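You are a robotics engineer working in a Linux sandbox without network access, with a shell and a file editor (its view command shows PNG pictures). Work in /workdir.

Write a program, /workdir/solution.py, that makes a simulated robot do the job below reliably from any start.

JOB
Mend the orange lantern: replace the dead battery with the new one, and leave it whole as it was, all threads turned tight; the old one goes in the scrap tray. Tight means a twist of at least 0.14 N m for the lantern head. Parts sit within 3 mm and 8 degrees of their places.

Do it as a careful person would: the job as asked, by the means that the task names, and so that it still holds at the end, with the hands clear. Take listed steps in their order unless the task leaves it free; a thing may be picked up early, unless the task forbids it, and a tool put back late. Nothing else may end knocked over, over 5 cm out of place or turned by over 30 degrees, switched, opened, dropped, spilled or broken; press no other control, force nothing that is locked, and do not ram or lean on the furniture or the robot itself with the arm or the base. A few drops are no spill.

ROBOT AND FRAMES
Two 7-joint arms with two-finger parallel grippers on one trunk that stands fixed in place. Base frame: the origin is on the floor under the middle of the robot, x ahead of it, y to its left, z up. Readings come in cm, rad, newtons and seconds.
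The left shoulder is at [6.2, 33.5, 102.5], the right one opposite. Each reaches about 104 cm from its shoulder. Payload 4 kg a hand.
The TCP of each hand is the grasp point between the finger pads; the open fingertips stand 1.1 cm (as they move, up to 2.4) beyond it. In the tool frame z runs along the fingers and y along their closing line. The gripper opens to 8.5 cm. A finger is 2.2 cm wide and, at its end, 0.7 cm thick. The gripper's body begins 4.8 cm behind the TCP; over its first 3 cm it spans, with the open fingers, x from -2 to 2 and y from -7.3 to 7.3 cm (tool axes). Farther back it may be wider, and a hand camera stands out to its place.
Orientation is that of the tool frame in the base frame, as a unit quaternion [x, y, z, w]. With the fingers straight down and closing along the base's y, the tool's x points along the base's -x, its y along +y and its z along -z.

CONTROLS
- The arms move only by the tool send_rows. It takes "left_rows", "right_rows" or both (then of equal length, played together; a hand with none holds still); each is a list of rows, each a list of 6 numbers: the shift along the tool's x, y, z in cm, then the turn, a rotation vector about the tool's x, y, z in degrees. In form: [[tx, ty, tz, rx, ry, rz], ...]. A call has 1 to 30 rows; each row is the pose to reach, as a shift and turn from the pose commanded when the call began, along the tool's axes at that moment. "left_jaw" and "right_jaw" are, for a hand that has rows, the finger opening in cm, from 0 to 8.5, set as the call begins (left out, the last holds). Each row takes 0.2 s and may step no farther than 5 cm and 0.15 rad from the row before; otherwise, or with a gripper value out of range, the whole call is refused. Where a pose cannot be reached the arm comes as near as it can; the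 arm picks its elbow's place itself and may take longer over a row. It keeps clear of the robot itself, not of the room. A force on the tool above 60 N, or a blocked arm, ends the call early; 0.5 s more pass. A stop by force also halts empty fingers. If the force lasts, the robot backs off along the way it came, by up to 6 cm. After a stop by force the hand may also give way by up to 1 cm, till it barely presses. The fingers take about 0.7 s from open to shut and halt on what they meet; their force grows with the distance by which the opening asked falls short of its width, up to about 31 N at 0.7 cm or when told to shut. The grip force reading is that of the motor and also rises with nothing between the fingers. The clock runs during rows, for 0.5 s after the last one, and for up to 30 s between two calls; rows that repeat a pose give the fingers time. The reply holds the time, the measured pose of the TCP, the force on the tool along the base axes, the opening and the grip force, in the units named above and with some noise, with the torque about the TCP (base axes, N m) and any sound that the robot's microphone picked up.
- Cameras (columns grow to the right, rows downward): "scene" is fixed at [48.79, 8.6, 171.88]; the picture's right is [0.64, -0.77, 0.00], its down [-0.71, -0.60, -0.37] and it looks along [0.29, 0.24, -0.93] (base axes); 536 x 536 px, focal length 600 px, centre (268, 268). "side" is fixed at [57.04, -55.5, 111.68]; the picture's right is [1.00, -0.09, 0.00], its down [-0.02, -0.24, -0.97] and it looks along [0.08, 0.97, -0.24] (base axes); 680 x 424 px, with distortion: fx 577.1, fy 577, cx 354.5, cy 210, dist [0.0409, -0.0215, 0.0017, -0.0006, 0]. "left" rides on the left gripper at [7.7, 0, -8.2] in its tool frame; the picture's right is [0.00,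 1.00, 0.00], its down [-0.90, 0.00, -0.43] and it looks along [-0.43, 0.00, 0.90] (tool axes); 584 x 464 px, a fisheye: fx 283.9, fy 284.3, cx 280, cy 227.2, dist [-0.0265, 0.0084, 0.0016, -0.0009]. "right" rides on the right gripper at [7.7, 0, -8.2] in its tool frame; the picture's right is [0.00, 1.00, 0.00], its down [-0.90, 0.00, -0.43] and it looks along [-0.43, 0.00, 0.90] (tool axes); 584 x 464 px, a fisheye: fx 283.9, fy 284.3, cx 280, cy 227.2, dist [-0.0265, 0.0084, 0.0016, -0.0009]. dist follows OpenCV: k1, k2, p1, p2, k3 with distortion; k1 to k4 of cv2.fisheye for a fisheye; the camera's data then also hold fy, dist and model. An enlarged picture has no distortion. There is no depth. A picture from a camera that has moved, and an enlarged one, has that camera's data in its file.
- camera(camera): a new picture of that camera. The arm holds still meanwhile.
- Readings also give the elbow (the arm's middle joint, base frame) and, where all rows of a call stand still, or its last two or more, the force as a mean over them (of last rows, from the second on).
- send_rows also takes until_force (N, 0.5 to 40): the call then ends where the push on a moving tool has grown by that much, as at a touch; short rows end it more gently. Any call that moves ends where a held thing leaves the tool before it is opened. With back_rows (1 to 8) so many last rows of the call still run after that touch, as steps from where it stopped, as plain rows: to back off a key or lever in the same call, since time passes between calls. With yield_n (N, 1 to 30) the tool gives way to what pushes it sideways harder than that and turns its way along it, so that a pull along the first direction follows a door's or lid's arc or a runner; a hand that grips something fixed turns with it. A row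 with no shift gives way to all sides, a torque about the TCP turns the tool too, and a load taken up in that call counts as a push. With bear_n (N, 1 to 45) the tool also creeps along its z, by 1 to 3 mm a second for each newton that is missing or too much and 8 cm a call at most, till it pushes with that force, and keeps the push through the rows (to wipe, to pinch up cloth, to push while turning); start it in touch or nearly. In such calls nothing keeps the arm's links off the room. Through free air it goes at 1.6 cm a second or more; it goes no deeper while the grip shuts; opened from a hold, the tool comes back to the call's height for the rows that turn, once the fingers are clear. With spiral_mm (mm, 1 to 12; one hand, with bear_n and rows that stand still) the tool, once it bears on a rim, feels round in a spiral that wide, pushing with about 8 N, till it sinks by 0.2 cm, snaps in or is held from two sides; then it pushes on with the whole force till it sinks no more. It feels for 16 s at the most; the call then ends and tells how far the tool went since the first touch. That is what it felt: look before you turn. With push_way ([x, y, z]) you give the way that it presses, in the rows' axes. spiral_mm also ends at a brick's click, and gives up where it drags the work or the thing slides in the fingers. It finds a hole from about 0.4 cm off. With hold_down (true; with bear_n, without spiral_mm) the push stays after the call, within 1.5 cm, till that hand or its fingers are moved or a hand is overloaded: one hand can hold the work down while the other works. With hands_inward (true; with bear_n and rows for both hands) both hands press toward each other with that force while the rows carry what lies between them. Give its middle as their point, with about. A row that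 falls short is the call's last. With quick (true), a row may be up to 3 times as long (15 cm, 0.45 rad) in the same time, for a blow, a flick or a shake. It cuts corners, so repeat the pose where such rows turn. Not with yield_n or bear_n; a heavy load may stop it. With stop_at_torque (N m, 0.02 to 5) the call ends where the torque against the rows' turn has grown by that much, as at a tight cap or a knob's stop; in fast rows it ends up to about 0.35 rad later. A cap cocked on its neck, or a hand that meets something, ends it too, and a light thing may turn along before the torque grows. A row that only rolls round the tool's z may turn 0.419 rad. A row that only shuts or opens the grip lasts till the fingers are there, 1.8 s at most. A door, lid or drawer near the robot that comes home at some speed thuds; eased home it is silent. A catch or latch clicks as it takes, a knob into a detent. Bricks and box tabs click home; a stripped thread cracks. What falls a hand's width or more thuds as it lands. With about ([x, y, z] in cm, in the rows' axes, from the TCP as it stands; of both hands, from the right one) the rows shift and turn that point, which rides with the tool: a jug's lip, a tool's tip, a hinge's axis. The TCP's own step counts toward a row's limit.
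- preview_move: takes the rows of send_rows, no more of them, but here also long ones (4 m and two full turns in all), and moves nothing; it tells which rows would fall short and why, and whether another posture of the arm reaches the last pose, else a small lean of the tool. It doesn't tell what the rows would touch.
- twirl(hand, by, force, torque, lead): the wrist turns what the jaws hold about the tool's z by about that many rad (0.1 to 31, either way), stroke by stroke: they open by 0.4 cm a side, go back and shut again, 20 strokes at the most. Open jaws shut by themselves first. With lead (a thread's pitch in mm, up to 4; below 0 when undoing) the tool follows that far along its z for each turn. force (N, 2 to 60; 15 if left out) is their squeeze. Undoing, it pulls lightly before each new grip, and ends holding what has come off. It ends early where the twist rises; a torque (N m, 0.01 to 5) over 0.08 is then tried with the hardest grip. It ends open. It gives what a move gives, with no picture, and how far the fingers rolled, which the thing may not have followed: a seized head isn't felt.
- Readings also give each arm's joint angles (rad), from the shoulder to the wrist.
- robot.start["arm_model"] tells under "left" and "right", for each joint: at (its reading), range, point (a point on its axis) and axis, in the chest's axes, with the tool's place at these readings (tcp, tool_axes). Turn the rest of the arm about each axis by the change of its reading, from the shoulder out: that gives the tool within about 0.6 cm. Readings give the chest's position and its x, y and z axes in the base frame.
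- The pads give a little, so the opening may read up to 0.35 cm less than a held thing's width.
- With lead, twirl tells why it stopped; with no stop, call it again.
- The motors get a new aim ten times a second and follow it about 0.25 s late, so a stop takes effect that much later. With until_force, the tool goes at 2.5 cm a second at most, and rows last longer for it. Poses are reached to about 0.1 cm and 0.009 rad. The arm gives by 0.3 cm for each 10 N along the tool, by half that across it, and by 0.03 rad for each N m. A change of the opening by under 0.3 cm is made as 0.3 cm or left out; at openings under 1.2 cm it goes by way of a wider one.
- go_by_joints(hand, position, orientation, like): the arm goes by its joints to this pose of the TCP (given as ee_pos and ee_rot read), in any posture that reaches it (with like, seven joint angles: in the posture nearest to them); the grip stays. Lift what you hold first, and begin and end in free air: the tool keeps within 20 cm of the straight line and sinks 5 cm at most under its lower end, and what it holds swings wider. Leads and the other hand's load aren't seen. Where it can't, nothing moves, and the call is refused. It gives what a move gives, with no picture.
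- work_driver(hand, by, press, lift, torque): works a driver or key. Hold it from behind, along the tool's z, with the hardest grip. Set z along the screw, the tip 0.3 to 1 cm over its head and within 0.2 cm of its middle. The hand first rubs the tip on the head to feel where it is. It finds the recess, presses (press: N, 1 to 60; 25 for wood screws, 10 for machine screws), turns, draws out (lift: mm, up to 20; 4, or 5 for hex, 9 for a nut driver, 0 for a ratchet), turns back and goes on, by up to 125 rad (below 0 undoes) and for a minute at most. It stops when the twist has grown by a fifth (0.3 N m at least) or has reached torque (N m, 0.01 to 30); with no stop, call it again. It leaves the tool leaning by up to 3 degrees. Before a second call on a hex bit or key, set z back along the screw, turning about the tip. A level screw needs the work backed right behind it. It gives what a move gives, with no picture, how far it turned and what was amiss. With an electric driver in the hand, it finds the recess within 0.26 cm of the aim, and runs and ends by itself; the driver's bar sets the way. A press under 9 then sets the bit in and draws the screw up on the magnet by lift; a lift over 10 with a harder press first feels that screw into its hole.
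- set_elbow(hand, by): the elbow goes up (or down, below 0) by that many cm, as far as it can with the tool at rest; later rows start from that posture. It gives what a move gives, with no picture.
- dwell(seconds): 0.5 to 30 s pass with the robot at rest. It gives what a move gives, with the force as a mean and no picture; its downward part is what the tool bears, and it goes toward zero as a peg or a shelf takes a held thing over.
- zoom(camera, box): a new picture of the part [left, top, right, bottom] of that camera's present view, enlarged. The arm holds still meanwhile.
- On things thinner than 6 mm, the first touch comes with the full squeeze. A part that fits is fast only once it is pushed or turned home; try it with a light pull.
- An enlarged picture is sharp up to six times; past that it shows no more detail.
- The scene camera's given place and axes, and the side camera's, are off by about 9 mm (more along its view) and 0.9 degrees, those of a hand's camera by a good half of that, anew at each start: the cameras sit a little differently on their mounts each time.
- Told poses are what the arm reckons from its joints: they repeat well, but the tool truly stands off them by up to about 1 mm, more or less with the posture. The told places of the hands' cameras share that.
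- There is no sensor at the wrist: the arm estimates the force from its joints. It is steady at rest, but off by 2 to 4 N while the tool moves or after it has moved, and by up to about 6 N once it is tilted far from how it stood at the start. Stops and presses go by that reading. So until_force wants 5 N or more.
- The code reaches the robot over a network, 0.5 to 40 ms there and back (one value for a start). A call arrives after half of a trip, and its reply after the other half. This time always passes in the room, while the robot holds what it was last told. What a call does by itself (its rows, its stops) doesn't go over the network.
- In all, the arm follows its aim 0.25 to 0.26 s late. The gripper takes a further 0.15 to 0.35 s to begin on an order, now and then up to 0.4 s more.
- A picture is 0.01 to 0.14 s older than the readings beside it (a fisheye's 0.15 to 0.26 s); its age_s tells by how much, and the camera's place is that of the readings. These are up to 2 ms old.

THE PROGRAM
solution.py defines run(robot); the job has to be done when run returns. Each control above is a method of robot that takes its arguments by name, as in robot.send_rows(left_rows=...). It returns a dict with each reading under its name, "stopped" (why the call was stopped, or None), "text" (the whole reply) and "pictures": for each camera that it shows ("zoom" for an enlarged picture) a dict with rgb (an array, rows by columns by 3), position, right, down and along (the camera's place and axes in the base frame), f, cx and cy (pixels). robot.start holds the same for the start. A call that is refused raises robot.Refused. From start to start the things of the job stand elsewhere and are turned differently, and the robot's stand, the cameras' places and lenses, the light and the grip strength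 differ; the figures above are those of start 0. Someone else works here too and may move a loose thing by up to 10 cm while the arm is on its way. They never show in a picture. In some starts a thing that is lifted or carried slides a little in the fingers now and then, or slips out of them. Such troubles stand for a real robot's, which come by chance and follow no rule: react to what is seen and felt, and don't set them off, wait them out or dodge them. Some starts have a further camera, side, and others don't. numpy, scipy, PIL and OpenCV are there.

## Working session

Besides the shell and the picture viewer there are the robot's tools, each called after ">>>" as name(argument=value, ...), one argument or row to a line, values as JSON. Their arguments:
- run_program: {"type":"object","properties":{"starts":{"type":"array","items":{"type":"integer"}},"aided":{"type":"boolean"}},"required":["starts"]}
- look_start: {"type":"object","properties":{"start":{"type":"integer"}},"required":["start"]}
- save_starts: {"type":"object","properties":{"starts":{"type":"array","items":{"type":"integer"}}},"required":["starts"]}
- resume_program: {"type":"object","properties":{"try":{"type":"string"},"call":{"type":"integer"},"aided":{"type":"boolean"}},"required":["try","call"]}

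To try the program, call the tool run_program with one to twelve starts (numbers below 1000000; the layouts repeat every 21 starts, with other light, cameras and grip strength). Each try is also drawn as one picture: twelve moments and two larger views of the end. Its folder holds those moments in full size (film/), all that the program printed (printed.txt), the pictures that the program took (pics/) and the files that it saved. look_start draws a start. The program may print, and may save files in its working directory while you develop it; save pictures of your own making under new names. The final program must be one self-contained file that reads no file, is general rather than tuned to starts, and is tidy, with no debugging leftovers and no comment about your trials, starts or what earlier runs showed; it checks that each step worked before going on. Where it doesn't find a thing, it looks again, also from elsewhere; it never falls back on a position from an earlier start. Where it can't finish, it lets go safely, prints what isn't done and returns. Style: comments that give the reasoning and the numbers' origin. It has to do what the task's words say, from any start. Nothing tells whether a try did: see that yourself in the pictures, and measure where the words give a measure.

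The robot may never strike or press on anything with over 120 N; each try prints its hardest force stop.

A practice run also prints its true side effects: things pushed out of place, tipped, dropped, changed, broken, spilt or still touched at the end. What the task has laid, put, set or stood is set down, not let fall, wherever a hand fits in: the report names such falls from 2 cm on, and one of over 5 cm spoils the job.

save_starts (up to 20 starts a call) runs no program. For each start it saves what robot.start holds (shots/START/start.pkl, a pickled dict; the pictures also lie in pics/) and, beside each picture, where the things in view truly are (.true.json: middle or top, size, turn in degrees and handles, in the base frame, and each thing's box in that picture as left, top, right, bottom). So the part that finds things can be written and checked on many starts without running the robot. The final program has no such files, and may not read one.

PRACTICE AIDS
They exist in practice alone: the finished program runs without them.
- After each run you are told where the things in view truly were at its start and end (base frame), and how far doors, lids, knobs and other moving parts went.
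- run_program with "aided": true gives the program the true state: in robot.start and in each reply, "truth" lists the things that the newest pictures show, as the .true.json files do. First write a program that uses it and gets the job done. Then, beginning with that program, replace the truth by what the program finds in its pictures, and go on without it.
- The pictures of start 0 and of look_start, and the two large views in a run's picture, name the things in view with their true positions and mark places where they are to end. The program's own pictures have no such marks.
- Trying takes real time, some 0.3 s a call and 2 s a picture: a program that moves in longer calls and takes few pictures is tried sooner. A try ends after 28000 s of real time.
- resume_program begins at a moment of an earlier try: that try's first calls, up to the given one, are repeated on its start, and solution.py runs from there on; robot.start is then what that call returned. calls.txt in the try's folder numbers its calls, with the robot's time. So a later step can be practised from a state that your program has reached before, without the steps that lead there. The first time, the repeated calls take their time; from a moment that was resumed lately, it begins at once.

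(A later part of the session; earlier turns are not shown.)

>>> run_program(
  starts=[100,109,111],
  aided=true,
)

```text
start 100: the program ran to its end; ended at 360 s after 220 calls; force stops 0; side effects: none; picture: runs/019_start100/film.png
truly, at the start (base frame, cm): lantern body middle [62.4, 34.5, 76.9], turned -108.0 degrees; new battery middle [71.2, 34.1, 77.1], turned 54.0 degrees; reflector cup middle [62.4, 34.5, 83.3], turned -108.0 degrees; thick lens middle [62.4, 34.5, 85.0], turned -108.0 degrees; lantern head middle [62.4, 34.5, 82.5], turned -108.0 degrees; scrap tray inside top [81.2, 21.0, 74.4], turned -90.0 degrees; duster middle [63.8, 8.0, 75.6], its own corners [[55.3, 17.1, 74.6], [53.4, -1.1, 74.5], [74.4, -1.0, 74.5], [74.6, 17.1, 74.5]], 54% lying open; rag dish middle [64.0, 8.0, 75.1], turned -90.0 degrees
truly, at the end (base frame, cm): lantern body middle [62.8, 34.5, 76.9], turned -115.0 degrees; new battery middle [62.9, 34.6, 78.3], turned 65.0 degrees; contact cap middle [62.9, 34.5, 80.9], turned -111.0 degrees; light puck middle [62.9, 34.6, 82.6], turned -112.0 degrees; reflector cup middle [62.9, 34.6, 83.3], turned -112.0 degrees; thick lens middle [62.9, 34.5, 85.0], turned -112.0 degrees; lantern head middle [62.8, 34.5, 82.5], turned -14.0 degrees; dead battery middle [80.3, 21.1, 77.5], turned 171.0 degrees; scrap tray inside top [81.2, 21.0, 74.4], turned -90.0 degrees; scrap tray middle [81.2, 21.0, 75.5], turned -90.0 degrees; duster middle [63.8, 8.0, 75.6], its own corners [[55.3, 17.1, 74.6], [53.4, -1.1, 74.5], [74.4, -1.0, 74.5], [74.6, 17.1, 74.5]], 54% lying open; rag dish middle [64.0, 8.0, 75.1], turned -90.0 degrees; lantern leaflet middle [101.8, 25.2, 87.3], turned -90.0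 degrees

start 109: the program ran to its end; ended at 360 s after 220 calls; force stops 0; side effects: none; picture: runs/019_start109/film.png
truly, at the start (base frame, cm): lantern body middle [66.8, -22.3, 76.9], turned -136.0 degrees; new battery middle [76.9, -26.5, 77.1], turned 2.0 degrees; reflector cup middle [66.8, -22.3, 83.3], turned -136.0 degrees; thick lens middle [66.8, -22.3, 85.0], turned -136.0 degrees; lantern head middle [66.8, -22.3, 82.5], turned -136.0 degrees; scrap tray inside top [69.6, -39.8, 74.4], turned 163.0 degrees; duster middle [50.7, -46.5, 75.6], its own corners [[51.2, -34.1, 74.6], [37.0, -45.6, 74.5], [51.9, -60.4, 74.5], [64.8, -47.7, 74.5]], 54% lying open; rag dish middle [50.9, -46.7, 75.1], turned -135.0 degrees; scrap tray middle [69.6, -39.8, 75.5], turned 163.0 degrees
truly, at the end (base frame, cm): lantern body middle [67.8, -22.1, 76.9], turned -139.0 degrees; new battery middle [67.7, -22.1, 78.3], turned 41.0 degrees; light puck middle [67.8, -22.1, 82.6], turned -133.0 degrees; reflector cup middle [67.8, -22.1, 83.3], turned -133.0 degrees; thick lens middle [67.9, -22.2, 85.0], turned -133.0 degrees; lantern head middle [67.8, -22.1, 82.5], turned -81.0 degrees; dead battery middle [68.5, -39.7, 77.5], turned 174.0 degrees; scrap tray inside top [69.7, -39.8, 74.4], turned 163.0 degrees; scrap tray middle [69.7, -39.8, 75.5], turned 163.0 degrees; duster middle [50.7, -46.5, 75.6], its own corners [[51.2, -34.1, 74.6], [37.0, -45.6, 74.5], [51.9, -60.4, 74.5], [64.8, -47.7, 74.5]], 54% lying open; rag dish middle [50.9, -46.7, 75.1], turned -135.0 degrees

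start 111: the program ran to its end; ended at 386 s after 237 calls; force stops 0; side effects: none; picture: runs/019_start111/film.png
truly, at the start (base frame, cm): lantern body middle [72.2, 30.5, 76.9], turned -117.0 degrees; new battery middle [85.4, 38.4, 77.1], turned -40.0 degrees; reflector cup middle [72.2, 30.5, 83.3], turned -117.0 degrees; thick lens middle [72.2, 30.5, 85.0], turned -117.0 degrees; lantern head middle [72.2, 30.5, 82.5], turned -117.0 degrees; scrap tray inside top [86.2, 26.0, 74.4], turned -90.0 degrees; card holder middle [47.0, 91.2, 74.9], turned 0.0 degrees
truly, at the end (base frame, cm): lantern body middle [72.8, 30.6, 76.9], turned -120.0 degrees; new battery middle [72.8, 30.6, 78.3], turned 59.0 degrees; contact cap middle [72.8, 30.6, 80.9], turned -114.0 degrees; light puck middle [72.7, 30.6, 82.6], turned -115.0 degrees; reflector cup middle [72.8, 30.6, 83.3], turned -114.0 degrees; thick lens middle [72.8, 30.6, 85.0], turned -114.0 degrees; lantern head middle [72.8, 30.6, 82.5], turned 116.0 degrees; dead battery middle [85.2, 26.0, 77.5], turned 175.0 degrees; scrap tray inside top [86.2, 26.0, 74.4], turned -90.0 degrees; scrap tray middle [86.2, 26.0, 75.5], turned -90.0 degrees; duster middle [68.8, 13.0, 75.6], its own corners [[60.3, 22.1, 74.6], [58.4, 3.9, 74.5], [79.4, 4.0, 74.5], [79.6, 22.1, 74.5]], 54% lying open; rag dish middle [69.0, 13.0, 75.1], turned -90.0 degrees; lantern leaflet middle [107.8, 26.6, 87.3], turned -80.0 degrees
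```

```bash
cd /workdir; cut -c1-170 runs/019_start111/log.txt; grep -h "mount\|END\|!!\|STOP\|EXTRA" runs/019_start10*/log.txt | cut -c1-200
```

```text
   0.0 c0   begin
   0.0 c0    match lantern 3 q=0.85 [71.83 30.5  74.  ] yaw 0.0 [-0.   -0.   -0.04]  err[0.37 0.  ] tyaw -117.0 pic -1
   0.0 c0    match scrap tr 9 q=0.91 [85.84 25.91 74.  ] yaw 89.7   err[0.36 0.09] tyaw -90.0 pic -1
   0.0 c0    match new batt 3 q=0.00 None yaw 0.0   pic -1
   7.0 c2    search lantern
   7.0 c3     match lantern 1 q=0.92 [72.48 30.74 74.  ] yaw 0.0 [-0.01 -0.    0.22]  err[-0.28 -0.24] tyaw -117.0 pic 0
   7.0 c3    calibrate
  23.7 c15      fit [72.19 30.48 74.03  0.2 ] 0.99
  23.7 c15    switch 244.7  err[0.01 0.02] tyaw -117.0
  23.7 c15   mount True [0.2  0.08 0.72] [ 0.05  0.05 -0.02] bench 74.03  err[0.01 0.02] tyaw -117.0
  23.7 c16   match scrap tr 9 q=0.44 [87.27 25.82 74.03] yaw 90.0   err[-1.07  0.18] tyaw -90.0 pic 7
  23.7 c16   match new batt 3 q=0.54 [85.46 38.29 74.03] yaw -37.6   err[-0.06  0.11] tyaw -40.0 pic 7
  23.7 c16  unscrew
  23.7 c16   grip_head -332.17
  23.7 c16    find lantern . 7.50
  26.3 c18     match lantern 1 q=0.92 [72.2  30.45 74.03] yaw 244.7 [0.   0.   0.02]  err[-0.    0.05] tyaw -117.0 pic 8
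  26.3 c18     switch -118.4  err[-0.    0.05] tyaw -117.0
  26.3 c18    take head [72.21 30.45 78.9 ] -332.17
  33.5 c23    take -> True gap 5.59 [0.01 0.   4.75]
  33.5 c23   stroke 285 20
  35.0 c24      bear F[-9.7, 2.1, 20.2] T[-0.07, -0.1, -0.01] z83.64
  43.1 c25      bear F[-5.6, 1.4, 20.5] T[-0.03, 0.21, -0.1] z83.5
  43.8 c26    unload F[-5.6, 1.4, 20.5] T[-0.03, 0.21, -0.1] z83.5
  43.8 c26   regrip -332.17
  50.4 c29    match lantern 1 q=0.72 [72.38 30.44 74.03] yaw -118.4 [0.02 0.01 0.07]  err[0.02 0.06] tyaw -116.0 pic 9
  50.4 c29    switch -120.4  err[0.02 0.06] tyaw -116.0
  53.2 c31   stroke 285 10
  63.4 c34    unload F[-1.2, 0.9, 7.5] T[-0.25, -0.09, -0.18] z83.89
  63.4 c34   regrip -332.17
  70.2 c37    match lantern 1 q=0.82 [72.37 30.37 74.03] yaw -120.4 [0.03 0.02 0.19]  err[0.03 0.13] tyaw -116.0 pic 10
  70.2 c37    switch -119.6  err[0.03 0.13] tyaw -116.0
  72.7 c39   stroke 285 10
  82.9 c42    unload F[-3.5, 2.6, 9.1] T[0.01, -0.03, -0.2] z83.99
  82.9 c42   regrip -332.17
  89.7 c45    match lantern 1 q=0.78 [72.52 30.51 74.03] yaw -119.6 [0.03 0.02 0.4 ]  err[-0.02 -0.11] tyaw -115.0 pic 11
  89.7 c45    switch -119.9  err[-0.02 -0.11] tyaw -115.0
  92.2 c47   stroke 285 10
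 102.4 c50    unload F[-0.6, 0.2, 8.6] T[-0.35, -0.03, -0.03] z84.22
 104.1 c52      fit [-0.1  -0.03  0.01] 0.98
 104.1 c52      fit [-0.14  0.03  0.53] 0.60
 104.1 c52   foot_follows -> False
 104.1 c52   lift
 107.3 c53  park
 107.3 c55   free_spot -> [61.   30.5  74.03]
 107.3 c55   free_yaw -> -47.03
 107.3 c55   set_down [61.   30.5  74.03] -47.03
 112.0 c58       fit [ 0.15 -0.02 -0.06  0.15] 0.75
 112.0 c58    hold [ 0.09 -0.02  4.75] -0.15 0 pic 15
 114.5 c60    lower -> 0.01
 114.5 c60    let_go head
 117.2 c62  pick cap with -119.86
 117.2 c62   find lantern . 6.60
 117.2 c62    free_yaw -> -119.86
 121.2 c65    match lantern 1 q=0.84 [72.42 30.53 74.03] yaw -119.9 [ 0.03  0.04 -0.06]  err[ 0.08 -0.03] tyaw -114.0 pic 16
 121.2 c65   free_yaw -> -119.86
 121.2 c65   take cap with [72.45 30.57 79.77] -119.86 0.00 -119.86
 132.4 c73   take -> True gap 4.75 [ 0.01 -0.    2.65]
 132.4 c73   lift
 133.9 c74  park
 133.9 c76   free_spot -> [72.5  42.5  74.03]
 133.9 c76   free_yaw -> -119.90
 133.9 c76   set_down [72.5  42.5  74.03] -119.90
 137.9 c79       fit [ 0.06 -0.04 -0.1  -0.27] 0.69
 137.9 c79    hold [ 0.01 -0.    2.65] 0.00 0.00 pic 19
 140.8 c81    lower -> -0.06
 140.8 c81    let_go cap with
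 143.6 c83  scrap
 143.6 c83   pick dead bat
 143.6 c83    find lantern . 4.00
 143.6 c83     free_yaw -> -119.86
 146.4 c86     match lantern 1 q=0.79 [72.42 30.53 74.03] yaw -114.7 [0.03 0.03 0.08]  err[ 0.08 -0.03] tyaw -114.0 pic 20
 146.4 c86    free_yaw -> -114.66
 146.4 c86    take dead bat [72.45 30.57 75.31] -114.66 22 -114.66
 154.5 c91    take -> True gap 2.21 [-2.19  0.    7.25]
 154.5 c91    lift
 157.9 c92   find scrap tr .
 160.8 c94    match scrap tr 1 q=0.96 [86.14 25.95 74.03] yaw 89.9   err[0.06 0.05] tyaw -90.0 pic 21
 160.8 c94   set_down [85.15 26.03 74.43] -185.02
 163.7 c97       fit [-0.12 -0.03 -0.03 -0.19] 0.66
 163.7 c97       fit [-0.18 -0.03  0.06 -2.03] 0.60
 163.7 c97       fit [-0.12 -0.03 -0.03 -0.19] 0.66
 163.7 c97       fit [-0.12 -0.03 -0.03 -0.18] 0.66
 163.7 c97    hold [-2.33 -0.03  7.21] 22.19 0 pic 22
 166.5 c99    lower -> 0.09
 166.5 c99    let_go dead bat
 168.5 c101 bring_near new batt
 168.5 c101  find new batt .
 171.5 c104   match new batt 1 q=0.57 [85.4  38.38 74.03] yaw -40.1   err[-0.    0.02] tyaw -40.0 pic 23
 171.5 c104   match new batt 18 q=0.58 [85.4  38.38 74.03] yaw -40.1   err[-0.    0.02] tyaw -40.0 pic 23
 171.5 c104  pick new batt -220.06 26
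 171.5 c104   find new batt . 4.00
 171.5 c104    free_yaw -> -220.06
 173.8 c106    match new batt 1 q=0.55 [85.34 38.4  74.03] yaw -40.0   err[0.06 0.  ] tyaw -40.0 pic 24
 173.8 c106    match new batt 18 q=0.55 [85.34 38.4  74.03] yaw -40.0   err[0.06 0.  ] tyaw -40.0 pic 24
 173.8 c106   free_yaw -> -220.03
 173.8 c106   take new batt [85.34 38.4  74.03] -220.03 26 -40.03
 183.4 c113   take -> True gap 2.21 [-2.56 -0.    7.13]
 183.4 c113   lift
 185.8 c115  park
 185.8 c117   free_spot -> [61.   42.5  74.03]
 185.8 c117   free_yaw -> -220.04
 185.8 c117   set_down [61.   42.5  74.03] -220.04
 191.7 c120       fit [ 0.01 -0.02 -0.05  0.46] 0.71
 191.7 c120    hold [-2.56 -0.    7.13] 26 180 pic 27
 194.1 c122    lower -> 0.03
 194.1 c122    let_go new batt
 196.1 c124 pick new batt
 196.1 c124  find new batt . 4.00
 196.1 c124   free_yaw -> -219.97
 197.8 c126   match new batt 1 q=0.84 [60.93 42.54 74.03] yaw -40.1   err[ 0.07 -0.04] tyaw -40.0 pic 28
 197.8 c126  free_yaw -> -220.13
 197.8 c126  take new batt [60.93 42.54 74.03] -220.13 0.00 -40.13
 204.9 c132  take -> True gap 2.21 [ 0.04 -0.    7.29]
 204.9 c132  lift
 207.3 c134 fit_in None
 207.3 c134  find lantern .
 211.2 c136   match lantern 1 q=0.89 [72.44 30.49 74.03] yaw -114.7   err[0.06 0.01] tyaw -114.0 pic 29
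 211.2 c137     fit [ 0.05 -0.05  0.02 -0.28] 0.72
 211.2 c137     fit [ 0.05 -0.05  0.03 -2.29] 0.72
 211.2 c137     fit [ 0.05 -0.05  0.02 -0.28] 0.72
 211.2 c137     fit [ 0.04 -0.05  0.02 -0.23] 0.72
 211.2 c137  hold [ 0.04 -0.    7.29] 0.00 180 pic 30
 225.7 c146  lower -> -0.00
 225.7 c146 let_go new batt
 227.7 c148 pick cap with -119.90
 227.7 c148  find cap with . 6.60
 227.7 c148   free_yaw -> -119.90
 230.5 c151   match cap with 1 q=0.68 [72.45 42.46 74.03] yaw -119.9   err[-0.05  0.04] tyaw -114.0 pic 31
 230.5 c151  free_yaw -> -119.90
 230.5 c151  take cap with [72.45 42.46 74.03] -119.90 0.00 -119.90
 240.8 c158  take -> True gap 4.75 [0.01 0.   2.57]
 240.8 c158  lift
 243.2 c160 fit_in .
 243.2 c160  find lantern .
 245.9 c162   match lantern 1 q=0.92 [72.47 30.56 74.03] yaw -115.0 [-0.01  0.04 -0.02]  err[0.03 0.04] tyaw -114.0 pic 32
 245.9 c163     fit [ 0.06  0.01 -0.05 -0.  ] 0.77
 245.9 c163  hold [0.01 0.   2.57] 0.00 0.00 pic 33
 257.0 c171  lower -> -0.02
 257.0 c171 let_go cap with
 260.1 c173 pick head
 260.1 c173  find head . 7.50
 260.1 c173   free_yaw -> -132.59
 262.5 c176   match head 1 q=0.96 [60.98 30.49 74.03] yaw -46.7   err[0.02 0.01] tyaw -59.0 pic 34
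 262.5 c176  free_yaw -> -222.60
 262.5 c176  take head [60.98 30.49 74.03] -222.60 0.00 -46.67
 274.4 c182  take -> True gap 5.64 [ 0.03 -0.    4.7 ]
 274.4 c182  lift
 277.4 c184 fit_in . 0.60
 277.4 c184  find lantern .
 284.5 c187   match lantern 1 q=0.80 [72.48 30.58 74.03] yaw -115.0 [ 0.05 -0.01 -0.02]  err[0.02 0.02] tyaw -114.0 pic 35
 284.5 c187   switch 245.3  err[0.02 0.02] tyaw -114.0
 284.5 c188     fit [ 0.03 -0.   -0.02  0.44] 0.79
 284.5 c188  hold [ 0.03 -0.    4.7 ] 0.00 175.93 pic 36
 295.5 c193  lower -> -0.03
 295.5 c193 screw_on
 295.5 c193  stroke -270.00 10
 305.2 c196   unload F[-1.1, 1.6, 8.5] T[-0.05, 0.18, -0.02] z84.02
 305.2 c196  regrip -42.08
 311.8 c199   match lantern 1 q=0.75 [72.48 30.51 74.03] yaw 245.3 [0.02 0.   0.38]  err[0.02 0.09] tyaw -115.0 pic 37
 311.8 c199   switch 244.5  err[0.02 0.09] tyaw -115.0
 315.1 c201  stroke -270.00 10
 324.7 c204   unload F[-3.8, 2.6, 8.5] T[-0.03, -0.18, -0.03] z83.75
 324.7 c204  regrip -42.14
 332.0 c207   match lantern 1 q=0.75 [72.59 30.49 74.03] yaw 244.5 [0.03 0.01 0.29]  err[0.01 0.01] tyaw -115.0 pic 38
 332.0 c207   switch 244.1  err[0.01 0.01] tyaw -115.0
 335.2 c209  stroke -270.00 10
 344.9 c212   unload F[-1.7, 0.5, 8.6] T[0.03, 0.1, -0.06] z83.72
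 344.9 c212  regrip -42.15
 351.7 c215   match lantern 1 q=0.76 [72.6  30.54 74.03] yaw 244.1 [ 0.03 -0.    0.02]  err[ 0.1  -0.04] tyaw -115.0 pic 39
 351.7 c215   switch 245.3  err[ 0.1  -0.04] tyaw -115.0
 354.6 c217  stroke -270.00 10
 364.3 c220   unload F[-4.7, 1.4, 9.1] T[-0.08, -0.16, 0.17] z83.57
 364.3 c220 tighten
 364.3 c220  regrip -17.11
 371.4 c223   match lantern 1 q=0.87 [72.68 30.51 74.03] yaw 245.3 [ 0.03  0.02 -0.11]  err[ 0.02 -0.01] tyaw -116.0 pic 40
 371.4 c223   switch 246.5  err[ 0.02 -0.01] tyaw -116.0
 375.7 c226    bear F[-7.2, 0.1, 20.1] T[-0.32, 0.06, -0.18] z83.55
 375.7 c227  switch 245.1  err[ 0.12 -0.01] tyaw -116.0
 377.8 c228    bear F[-4.4, 1.4, 19.1] T[-0.56, 0.03, 0.1] z83.13
 377.8 c229  switch 244.0  err[ 0.12 -0.01] tyaw -116.0
 379.9 c230    bear F[-3.1, -1.2, 19.6] T[-0.23, -0.06, 0.53] z82.97
 379.9 c231  switch 237.9  err[0.12 0.09] tyaw -120.0
 380.7 c232  unload F[-3.1, -1.2, 19.6] T[-0.23, -0.06, 0.53] z82.97
 380.7 c232 let_go head
 383.5 c234 find lantern .
 384.6 c236  match lantern 1 q=0.92 [72.76 30.59 74.03] yaw 237.9 [ 0.02  0.01 -0.04]  err[0.04 0.01] tyaw -120.0 pic 44
 384.6 c236  switch 239.9  err[0.04 0.01] tyaw -120.0
 384.6 c236 withdraw
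 386.2 c237 END []
  24.5 c16   mount True [0.17 0.1  1.38] [-0.55  0.26  0.35] bench 74.06  err[ 0.06 -0.02] tyaw -108.0
 201.8 c122    STOP stopped in row 3 (left hand): it sank and bears again, or is held from two sides; the commanded pose is now the measured one
 201.8 c122    EXTRA ['the left tool went since the first touch: [-0.19, -0.24, -4.5]']
 359.6 c220 END []
  24.1 c15   mount True [ 0.06 -0.1   0.56] [-0.25  0.03  0.16] bench 73.88  err[-0.02 -0.05] tyaw -136.0
 360.4 c220 END []
```

View /workdir/runs/019_start111/film.png

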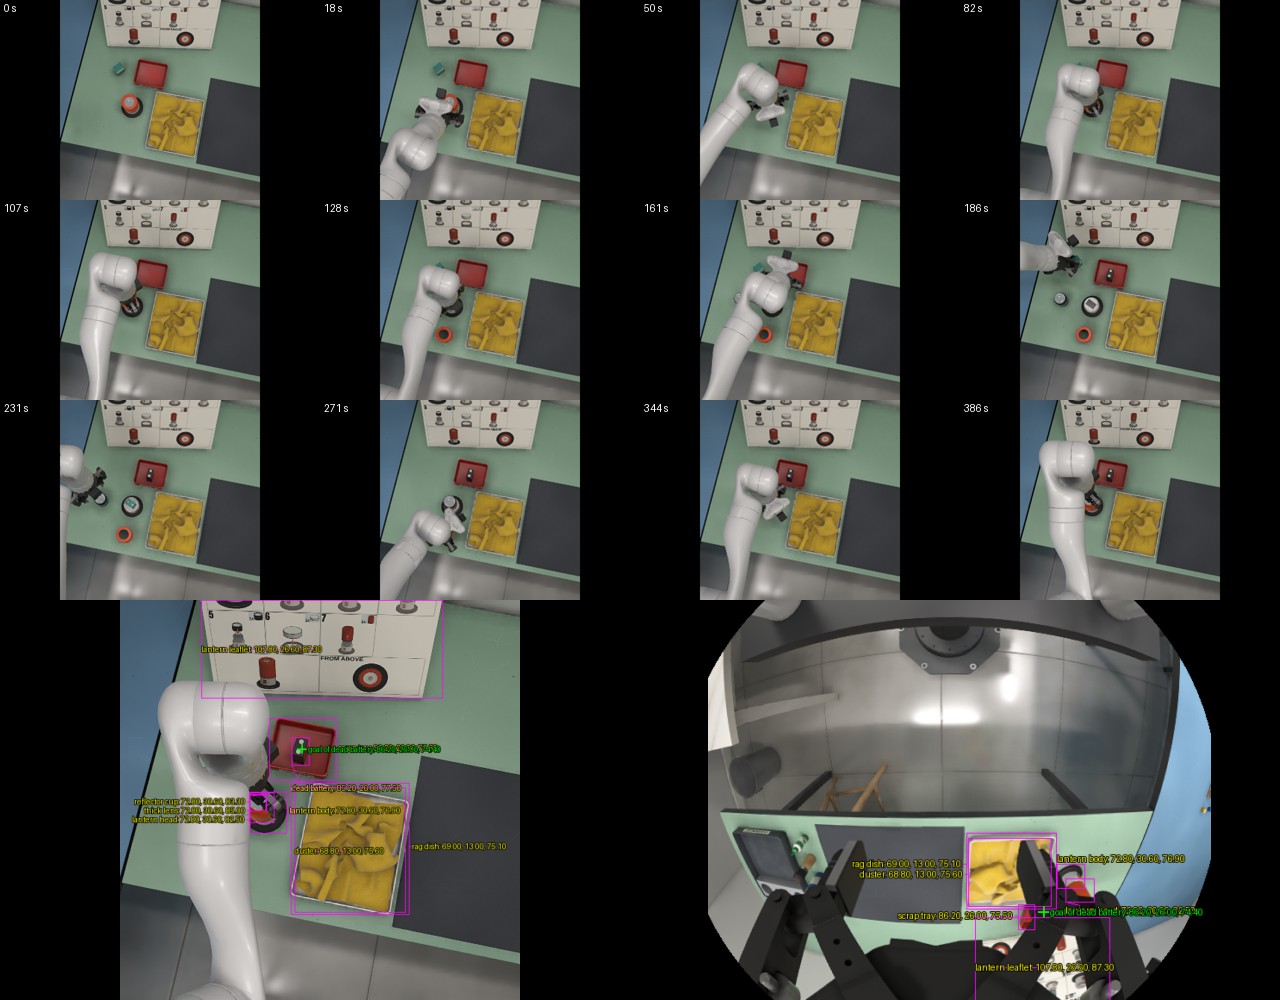

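>>> run_program(
  starts=[1000,1001,1002,1003,1004,1005,1006,1008,1009,1017,1019,1020],
)

```text
start 1000: the program ran to its end; ended at 379 s after 245 calls; force stops 0; side effects: none; picture: runs/020_start1000/film.png
truly, at the start (base frame, cm): lantern body middle [61.4, 31.8, 76.9], turned -59.0 degrees; new battery middle [58.4, 22.3, 77.1], turned 130.0 degrees; reflector cup middle [61.4, 31.8, 83.3], turned -59.0 degrees; thick lens middle [61.4, 31.8, 85.0], turned -59.0 degrees; lantern head middle [61.4, 31.8, 82.5], turned -59.0 degrees; scrap tray inside top [81.2, 21.0, 74.4], turned -90.0 degrees; duster middle [63.8, 8.0, 75.6], its own corners [[55.3, 17.1, 74.6], [53.4, -1.1, 74.5], [74.4, -1.0, 74.5], [74.6, 17.1, 74.5]], 54% lying open; rag dish middle [64.0, 8.0, 75.1], turned -90.0 degrees
truly, at the end (base frame, cm): lantern body middle [62.0, 32.0, 76.9], turned -75.0 degrees; new battery middle [62.0, 31.9, 78.3], turned 105.0 degrees; contact cap middle [62.0, 31.9, 80.9], turned -74.0 degrees; light puck middle [62.0, 32.0, 82.6], turned -74.0 degrees; reflector cup middle [62.0, 32.0, 83.3], turned -74.0 degrees; thick lens middle [62.0, 32.0, 85.0], turned -74.0 degrees; lantern head middle [62.0, 32.0, 82.5], turned 69.0 degrees; dead battery middle [80.1, 21.1, 77.5], turned -9.0 degrees; scrap tray inside top [81.2, 21.0, 74.4], turned -90.0 degrees; scrap tray middle [81.2, 21.0, 75.5], turned -90.0 degrees; duster middle [63.8, 8.0, 75.6], its own corners [[55.3, 17.1, 74.6], [53.4, -1.1, 74.5], [74.4, -1.0, 74.5], [74.6, 17.1, 74.5]], 54% lying open; rag dish middle [64.0, 8.0, 75.1], turned -90.0 degrees; lantern leaflet middle [99.5, 39.4, 87.3], turned -92.0 degrees

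start 1001: the program ran to its end; ended at 148 s after 86 calls; force stops 2, the hardest at 76 N; side effects: hl led on the floor; hl reflector is still touched; hl lens is still touched; picture: runs/020_start1001/film.png
truly, at the start (base frame, cm): lantern body middle [64.8, 31.7, 76.9], turned -123.0 degrees; new battery middle [57.8, 21.6, 77.1], turned 26.0 degrees; reflector cup middle [64.8, 31.7, 83.3], turned -123.0 degrees; thick lens middle [64.8, 31.7, 85.0], turned -123.0 degrees; lantern head middle [64.8, 31.7, 82.5], turned -123.0 degrees; scrap tray inside top [81.2, 21.0, 74.4], turned -90.0 degrees; duster middle [63.8, 8.0, 75.6], its own corners [[55.3, 17.1, 74.6], [53.4, -1.1, 74.5], [74.4, -1.0, 74.5], [74.6, 17.1, 74.5]], 54% lying open; rag dish middle [64.0, 8.0, 75.1], turned -90.0 degrees
truly, at the end (base frame, cm): lantern body middle [60.4, 34.4, 76.9], turned -142.0 degrees; new battery middle [57.8, 21.6, 77.1], turned 26.0 degrees; contact cap middle [60.5, 34.5, 81.0], turned -131.0 degrees; light puck middle [26.2, 56.1, 2.4], turned -127.0 degrees; reflector cup middle [55.7, 32.6, 97.1], turned -145.0 degrees; thick lens middle [54.9, 32.2, 98.6], turned -145.0 degrees; lantern head middle [70.1, 41.9, 77.6], turned -82.0 degrees; scrap tray inside top [81.2, 21.0, 74.4], turned -90.0 degrees; duster middle [63.8, 8.0, 75.6], its own corners [[55.3, 17.1, 74.6], [53.4, -1.1, 74.5], [74.4, -1.0, 74.5], [74.6, 17.1, 74.5]], 54% lying open; rag dish middle [64.0, 8.0, 75.1], turned -90.0 degrees; scrap tray middle [81.2, 21.0, 75.5], turned -90.0 degrees
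Stopped: <<run_path>.Thing object at 0x7f8e27358190>. Not done: stack off, dead battery into the scrap tray, new battery in, stack back on, head back on, head turned tight.

start 1002: the program ran to its end; ended at 142 s after 81 calls; force stops 3, the hardest at 76 N; side effects: hl head is still touched; picture: runs/020_start1002/film.png
truly, at the start (base frame, cm): lantern body middle [74.6, 43.4, 76.9], turned -53.0 degrees; new battery middle [70.2, 32.5, 77.1], turned -127.0 degrees; reflector cup middle [74.6, 43.4, 83.3], turned -53.0 degrees; thick lens middle [74.6, 43.4, 85.0], turned -53.0 degrees; lantern head middle [74.6, 43.4, 82.5], turned -53.0 degrees; scrap tray inside top [91.2, 26.0, 74.4], turned -90.0 degrees
truly, at the end (base frame, cm): lantern body middle [65.3, 49.1, 91.6], turned -82.0 degrees; new battery middle [70.2, 32.5, 77.1], turned -127.0 degrees; reflector cup middle [65.6, 49.1, 98.0], turned -82.0 degrees; thick lens middle [65.7, 49.1, 99.7], turned -82.0 degrees; lantern head middle [65.6, 49.1, 97.7], turned -147.0 degrees; scrap tray inside top [91.2, 26.0, 74.4], turned -90.0 degrees; scrap tray middle [91.2, 26.0, 75.5], turned -90.0 degrees; duster middle [73.8, 13.0, 75.6], its own corners [[65.3, 22.1, 74.6], [63.4, 3.9, 74.5], [84.4, 4.0, 74.5], [84.6, 22.1, 74.5]], 54% lying open; rag dish middle [74.0, 13.0, 75.1], turned -90.0 degrees
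Stopped: the head couldn't be set down. Not done: head off, stack off, dead battery into the scrap tray, new battery in, stack back on, head back on, head turned tight.

start 1003: the program ran to its end; ended at 350 s after 209 calls; force stops 0; side effects: none; picture: runs/020_start1003/film.png
truly, at the start (base frame, cm): lantern body middle [62.4, 34.5, 76.9], turned -108.0 degrees; new battery middle [71.2, 34.1, 77.1], turned 54.0 degrees; reflector cup middle [62.4, 34.5, 83.3], turned -108.0 degrees; thick lens middle [62.4, 34.5, 85.0], turned -108.0 degrees; lantern head middle [62.4, 34.5, 82.5], turned -108.0 degrees; scrap tray inside top [81.2, 21.0, 74.4], turned -90.0 degrees; duster middle [63.8, 8.0, 75.6], its own corners [[55.3, 17.1, 74.6], [53.4, -1.1, 74.5], [74.4, -1.0, 74.5], [74.6, 17.1, 74.5]], 54% lying open; rag dish middle [64.0, 8.0, 75.1], turned -90.0 degrees
truly, at the end (base frame, cm): lantern body middle [63.7, 34.3, 76.9], turned -121.0 degrees; new battery middle [63.7, 34.2, 78.3], turned 59.0 degrees; contact cap middle [63.7, 34.2, 80.9], turned -118.0 degrees; light puck middle [63.7, 34.2, 82.6], turned -117.0 degrees; reflector cup middle [63.7, 34.2, 83.3], turned -117.0 degrees; thick lens middle [63.7, 34.2, 85.0], turned -117.0 degrees; lantern head middle [63.7, 34.3, 82.5], turned -55.0 degrees; dead battery middle [80.4, 21.1, 77.5], turned 171.0 degrees; scrap tray inside top [81.2, 21.0, 74.4], turned -90.0 degrees; scrap tray middle [81.2, 21.0, 75.5], turned -90.0 degrees; duster middle [63.8, 8.0, 75.6], its own corners [[55.3, 17.1, 74.6], [53.4, -1.1, 74.5], [74.4, -1.0, 74.5], [74.6, 17.1, 74.5]], 54% lying open; rag dish middle [64.0, 8.0, 75.1], turned -90.0 degrees; lantern leaflet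 middle [101.8, 25.2, 87.3], turned -90.0 degrees

start 1004: the program ran to its end; ended at 129 s after 69 calls; force stops 2, the hardest at 79 N; side effects: hl head is still touched; picture: runs/020_start1004/film.png
truly, at the start (base frame, cm): lantern body middle [68.7, 36.3, 76.9], turned -104.0 degrees; new battery middle [61.0, 27.7, 77.1], turned 99.0 degrees; reflector cup middle [68.7, 36.3, 83.3], turned -104.0 degrees; thick lens middle [68.7, 36.3, 85.0], turned -104.0 degrees; lantern head middle [68.7, 36.3, 82.5], turned -104.0 degrees; scrap tray inside top [81.2, 21.0, 74.4], turned -90.0 degrees; duster middle [63.8, 8.0, 75.6], its own corners [[55.3, 17.1, 74.6], [53.4, -1.1, 74.5], [74.4, -1.0, 74.5], [74.6, 17.1, 74.5]], 54% lying open; rag dish middle [64.0, 8.0, 75.1], turned -90.0 degrees; card holder middle [42.0, 86.2, 74.9], turned 0.0 degrees
truly, at the end (base frame, cm): lantern body middle [55.1, 37.2, 92.0], turned 156.0 degrees; new battery middle [61.0, 27.7, 77.1], turned 99.0 degrees; reflector cup middle [55.0, 37.1, 98.4], turned 156.0 degrees; thick lens middle [55.0, 37.1, 100.1], turned 156.0 degrees; lantern head middle [55.0, 37.2, 98.1], turned 126.0 degrees; scrap tray inside top [81.2, 21.0, 74.4], turned -90.0 degrees; duster middle [63.8, 8.0, 75.6], its own corners [[55.3, 17.1, 74.6], [53.4, -1.1, 74.5], [74.4, -1.0, 74.5], [74.6, 17.1, 74.5]], 54% lying open; scrap tray middle [81.2, 21.0, 75.5], turned -90.0 degrees; rag dish middle [64.0, 8.0, 75.1], turned -90.0 degrees
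Stopped: <<run_path>.Thing object at 0x7fbf07170b00>. Not done: head off, stack off, dead battery into the scrap tray, new battery in, stack back on, head back on, head turned tight.

start 1005: the program ran to its end; ended at 486 s after 246 calls; force stops 0; side effects: none; picture: runs/020_start1005/film.png
truly, at the start (base frame, cm): lantern body middle [59.9, 34.2, 76.9], turned -124.0 degrees; new battery middle [71.9, 30.2, 77.1], turned 169.0 degrees; reflector cup middle [59.9, 34.2, 83.3], turned -124.0 degrees; thick lens middle [59.9, 34.2, 85.0], turned -124.0 degrees; lantern head middle [59.9, 34.2, 82.5], turned -124.0 degrees; scrap tray inside top [81.2, 21.0, 74.4], turned -90.0 degrees; duster middle [63.8, 8.0, 75.6], its own corners [[55.3, 17.1, 74.6], [53.4, -1.1, 74.5], [74.4, -1.0, 74.5], [74.5, 17.1, 74.5]], 54% lying open; rag dish middle [64.0, 8.0, 75.1], turned -90.0 degrees
truly, at the end (base frame, cm): lantern body middle [60.5, 34.5, 76.9], turned -137.0 degrees; new battery middle [60.5, 34.5, 78.3], turned -137.0 degrees; contact cap middle [60.5, 34.5, 80.9], turned -125.0 degrees; light puck middle [60.5, 34.6, 82.6], turned -131.0 degrees; reflector cup middle [60.4, 34.5, 83.3], turned -125.0 degrees; thick lens middle [60.4, 34.5, 85.0], turned -128.0 degrees; lantern head middle [60.5, 34.5, 82.5], turned 32.0 degrees; dead battery middle [80.3, 21.2, 77.5], turned 171.0 degrees; scrap tray inside top [81.2, 21.0, 74.4], turned -90.0 degrees; scrap tray middle [81.2, 21.0, 75.5], turned -90.0 degrees; duster middle [63.8, 8.0, 75.6], its own corners [[55.3, 17.1, 74.6], [53.4, -1.1, 74.5], [74.4, -1.0, 74.5], [74.5, 17.1, 74.5]], 54% lying open; rag dish middle [64.0, 8.0, 75.1], turned -90.0 degrees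; lantern leaflet middle [98.2, 34.4, 87.3], turned -92.0 degrees

start 1006: the program ran to its end; ended at 370 s after 219 calls; force stops 0; side effects: none; picture: runs/020_start1006/film.png
truly, at the start (base frame, cm): lantern body middle [67.2, 45.4, 76.9], turned -85.0 degrees; new battery middle [59.7, 32.5, 77.1], turned -63.0 degrees; reflector cup middle [67.2, 45.4, 83.3], turned -85.0 degrees; thick lens middle [67.2, 45.4, 85.0], turned -85.0 degrees; lantern head middle [67.2, 45.4, 82.5], turned -85.0 degrees; scrap tray inside top [71.2, 31.8, 74.4], turned -92.0 degrees; duster middle [63.8, 13.0, 75.6], its own corners [[55.3, 22.1, 74.6], [53.4, 3.9, 74.5], [74.4, 4.0, 74.5], [74.6, 22.1, 74.5]], 54% lying open; rag dish middle [64.0, 13.0, 75.1], turned -90.0 degrees
truly, at the end (base frame, cm): lantern body middle [68.1, 45.7, 76.9], turned -90.0 degrees; new battery middle [68.1, 45.7, 78.3], turned 90.0 degrees; contact cap middle [68.1, 45.7, 80.9], turned -86.0 degrees; light puck middle [68.1, 45.7, 82.6], turned -84.0 degrees; reflector cup middle [68.1, 45.7, 83.3], turned -86.0 degrees; thick lens middle [68.2, 45.8, 85.0], turned -86.0 degrees; lantern head middle [68.1, 45.7, 82.5], turned 162.0 degrees; dead battery middle [70.3, 31.8, 77.5], turned 179.0 degrees; scrap tray inside top [71.2, 31.8, 74.4], turned -92.0 degrees; scrap tray middle [71.2, 31.8, 75.5], turned -92.0 degrees; lantern leaflet middle [93.8, 29.8, 87.3], turned -89.0 degrees; duster middle [63.8, 13.0, 75.6], its own corners [[55.3, 22.1, 74.6], [53.4, 3.9, 74.5], [74.4, 4.0, 74.5], [74.6, 22.1, 74.5]], 54% lying open; rag dish middle [64.0, 13.0, 75.1], turned -90.0 degrees

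start 1008: the program ran to its end; ended at 394 s after 254 calls; force stops 0; side effects: none; picture: runs/020_start1008/film.png
truly, at the start (base frame, cm): lantern body middle [68.7, 36.7, 76.9], turned -90.0 degrees; new battery middle [59.9, 41.2, 77.1], turned -86.0 degrees; reflector cup middle [68.7, 36.7, 83.3], turned -90.0 degrees; thick lens middle [68.7, 36.7, 85.0], turned -90.0 degrees; lantern head middle [68.7, 36.7, 82.5], turned -90.0 degrees; scrap tray inside top [81.2, 21.0, 74.4], turned -90.0 degrees; duster middle [63.8, 8.0, 75.6], its own corners [[55.3, 17.1, 74.6], [53.4, -1.1, 74.5], [74.4, -1.0, 74.5], [74.6, 17.1, 74.5]], 54% lying open; rag dish middle [64.0, 8.0, 75.1], turned -90.0 degrees
truly, at the end (base frame, cm): lantern body middle [69.7, 37.3, 76.9], turned -102.0 degrees; new battery middle [69.8, 37.4, 78.3], turned -102.0 degrees; contact cap middle [69.8, 37.3, 80.9], turned -103.0 degrees; light puck middle [69.8, 37.4, 82.6], turned -104.0 degrees; reflector cup middle [69.8, 37.4, 83.3], turned -104.0 degrees; thick lens middle [69.8, 37.5, 85.0], turned -103.0 degrees; lantern head middle [69.7, 37.3, 82.5], turned 30.0 degrees; dead battery middle [80.2, 21.2, 77.5], turned 170.0 degrees; scrap tray inside top [81.2, 21.0, 74.4], turned -90.0 degrees; scrap tray middle [81.2, 21.0, 75.5], turned -90.0 degrees; duster middle [63.8, 8.0, 75.6], its own corners [[55.3, 17.1, 74.6], [53.4, -1.1, 74.5], [74.4, -1.0, 74.5], [74.6, 17.1, 74.5]], 54% lying open; rag dish middle [64.0, 8.0, 75.1], turned -90.0 degrees; lantern leaflet middle [101.7, 21.4, 87.3], turned -88.0 degrees

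start 1009: the program ran to its end; ended at 419 s after 269 calls; force stops 0; side effects: none; picture: runs/020_start1009/film.png
truly, at the start (base frame, cm): lantern body middle [64.9, 28.5, 76.9], turned -155.0 degrees; new battery middle [52.9, 34.6, 77.1], turned 106.0 degrees; reflector cup middle [64.9, 28.5, 83.3], turned -155.0 degrees; thick lens middle [64.9, 28.5, 85.0], turned -155.0 degrees; lantern head middle [64.9, 28.5, 82.5], turned -155.0 degrees; scrap tray inside top [81.2, 21.0, 74.4], turned -90.0 degrees; duster middle [63.8, 8.0, 75.6], its own corners [[55.3, 17.1, 74.6], [53.4, -1.1, 74.5], [74.4, -1.0, 74.5], [74.6, 17.1, 74.5]], 54% lying open; rag dish middle [64.0, 8.0, 75.1], turned -90.0 degrees; card holder middle [42.0, 86.2, 74.9], turned 0.0 degrees
truly, at the end (base frame, cm): lantern body middle [66.2, 28.2, 76.9], turned -178.0 degrees; new battery middle [66.1, 28.2, 78.3], turned -178.0 degrees; contact cap middle [66.2, 28.2, 80.9], turned -174.0 degrees; light puck middle [66.2, 28.2, 82.6], turned -173.0 degrees; reflector cup middle [66.2, 28.2, 83.3], turned -173.0 degrees; thick lens middle [66.2, 28.2, 85.0], turned -173.0 degrees; lantern head middle [66.2, 28.2, 82.5], turned 50.0 degrees; dead battery middle [80.2, 21.1, 77.5], turned 171.0 degrees; scrap tray inside top [81.2, 21.0, 74.4], turned -90.0 degrees; scrap tray middle [81.2, 21.0, 75.5], turned -90.0 degrees; duster middle [63.8, 8.0, 75.6], its own corners [[55.3, 17.1, 74.6], [53.4, -1.1, 74.5], [74.4, -1.0, 74.5], [74.6, 17.1, 74.5]], 54% lying open; rag dish middle [64.0, 8.0, 75.1], turned -90.0 degrees; lantern leaflet middle [103.5, 25.5, 87.3], turned -86.0 degrees

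start 1017: the program ran to its end; ended at 394 s after 260 calls; force stops 0; side effects: hl head is still touched; picture: runs/020_start1017/film.png
truly, at the start (base frame, cm): lantern body middle [69.3, -24.6, 76.9], turned 176.0 degrees; new battery middle [76.0, -37.5, 77.1], turned -42.0 degrees; reflector cup middle [69.3, -24.6, 83.3], turned 176.0 degrees; thick lens middle [69.3, -24.6, 85.0], turned 176.0 degrees; lantern head middle [69.3, -24.6, 82.5], turned 176.0 degrees; scrap tray inside top [68.7, -46.1, 74.4], turned -135.0 degrees; duster middle [47.2, -43.0, 75.6], its own corners [[47.7, -30.6, 74.6], [33.4, -42.1, 74.5], [48.4, -56.8, 74.5], [61.3, -44.1, 74.5]], 54% lying open; rag dish middle [47.4, -43.1, 75.1], turned -135.0 degrees; scrap tray middle [68.7, -46.1, 75.5], turned -135.0 degrees
truly, at the end (base frame, cm): lantern body middle [70.1, -24.4, 90.6], turned 175.0 degrees; new battery middle [70.1, -24.4, 92.0], turned -5.0 degrees; reflector cup middle [70.1, -24.4, 97.0], turned 172.0 degrees; thick lens middle [70.1, -24.4, 98.7], turned 172.0 degrees; lantern head middle [70.1, -24.4, 96.2], turned -24.0 degrees; dead battery middle [67.8, -46.0, 77.5], turned 169.0 degrees; scrap tray inside top [68.7, -46.1, 74.4], turned -135.0 degrees; scrap tray middle [68.7, -46.1, 75.5], turned -135.0 degrees; duster middle [47.2, -43.0, 75.6], its own corners [[47.7, -30.6, 74.6], [33.4, -42.1, 74.5], [48.4, -56.8, 74.5], [61.3, -44.1, 74.5]], 54% lying open; rag dish middle [47.4, -43.1, 75.1], turned -135.0 degrees; lantern leaflet middle [85.5, -60.8, 87.3], turned -127.0 degrees
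Stopped: the head doesn't come tight. Not done: head turned tight.

start 1019: the program ran to its end; ended at 399 s after 247 calls; force stops 0; side effects: none; picture: runs/020_start1019/film.png
truly, at the start (base frame, cm): lantern body middle [74.7, 28.5, 76.9], turned -97.0 degrees; new battery middle [62.0, 27.2, 77.1], turned 127.0 degrees; reflector cup middle [74.7, 28.5, 83.3], turned -97.0 degrees; thick lens middle [74.7, 28.5, 85.0], turned -97.0 degrees; lantern head middle [74.7, 28.5, 82.5], turned -97.0 degrees; scrap tray inside top [86.2, 21.0, 74.4], turned -90.0 degrees
truly, at the end (base frame, cm): lantern body middle [75.9, 28.4, 76.9], turned -114.0 degrees; new battery middle [75.9, 28.4, 78.3], turned 66.0 degrees; contact cap middle [76.0, 28.5, 80.9], turned -111.0 degrees; light puck middle [76.0, 28.5, 82.6], turned -111.0 degrees; reflector cup middle [75.9, 28.4, 83.3], turned -111.0 degrees; thick lens middle [76.0, 28.4, 85.0], turned -111.0 degrees; lantern head middle [75.9, 28.4, 82.5], turned 119.0 degrees; dead battery middle [85.2, 21.0, 77.5], turned -8.0 degrees; scrap tray inside top [86.2, 21.0, 74.4], turned -90.0 degrees; scrap tray middle [86.2, 21.0, 75.5], turned -90.0 degrees; duster middle [68.8, 8.0, 75.6], its own corners [[60.3, 17.1, 74.6], [58.4, -1.1, 74.5], [79.4, -1.0, 74.5], [79.5, 17.1, 74.5]], 54% lying open; rag dish middle [69.0, 8.0, 75.1], turned -90.0 degrees; lantern leaflet middle [105.8, 38.1, 87.3], turned -85.0 degrees

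start 1020: the program ran to its end; ended at 397 s after 227 calls; force stops 0; side effects: none; picture: runs/020_start1020/film.png
truly, at the start (base frame, cm): lantern body middle [74.5, -16.5, 76.9], turned -76.0 degrees; new battery middle [64.5, -8.8, 77.1], turned 162.0 degrees; reflector cup middle [74.5, -16.5, 83.3], turned -76.0 degrees; thick lens middle [74.5, -16.5, 85.0], turned -76.0 degrees; lantern head middle [74.5, -16.5, 82.5], turned -76.0 degrees; scrap tray inside top [79.3, -35.5, 74.4], turned -135.0 degrees; duster middle [57.8, -32.3, 75.6], its own corners [[58.3, -20.0, 74.6], [44.0, -31.5, 74.5], [59.0, -46.2, 74.5], [71.9, -33.5, 74.5]], 54% lying open; rag dish middle [58.0, -32.5, 75.1], turned -135.0 degrees; swab tub middle [27.1, -69.7, 77.9], turned -135.0 degrees; dusting brush middle [21.4, -65.1, 78.5], turned -135.0 degrees; spray can middle [32.0, -75.2, 79.4], turned -135.0 degrees; scrap tray middle [79.3, -35.5, 75.5], turned -135.0 degrees; oil dropper middle [17.2, -60.3, 77.7], turned -135.0 degrees
truly, at the end (base frame, cm): lantern body middle [75.6, -15.5, 76.9], turned -91.0 degrees; new battery middle [75.6, -15.5, 78.3], turned 89.0 degrees; light puck middle [75.5, -15.4, 82.6], turned -88.0 degrees; reflector cup middle [75.5, -15.4, 83.3], turned -88.0 degrees; thick lens middle [75.6, -15.4, 85.0], turned -88.0 degrees; lantern head middle [75.6, -15.5, 82.5], turned 38.0 degrees; dead battery middle [78.4, -35.4, 77.5], turned -2.0 degrees; scrap tray inside top [79.3, -35.5, 74.4], turned -135.0 degrees; duster middle [57.8, -32.3, 75.6], its own corners [[58.3, -20.0, 74.6], [44.0, -31.5, 74.5], [59.0, -46.2, 74.5], [71.9, -33.5, 74.5]], 54% lying open; scrap tray middle [79.3, -35.5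, 75.5], turned -135.0 degrees; rag dish middle [58.0, -32.5, 75.1], turned -135.0 degrees; lantern leaflet middle [105.1, -34.8, 87.3], turned -134.0 degrees
```

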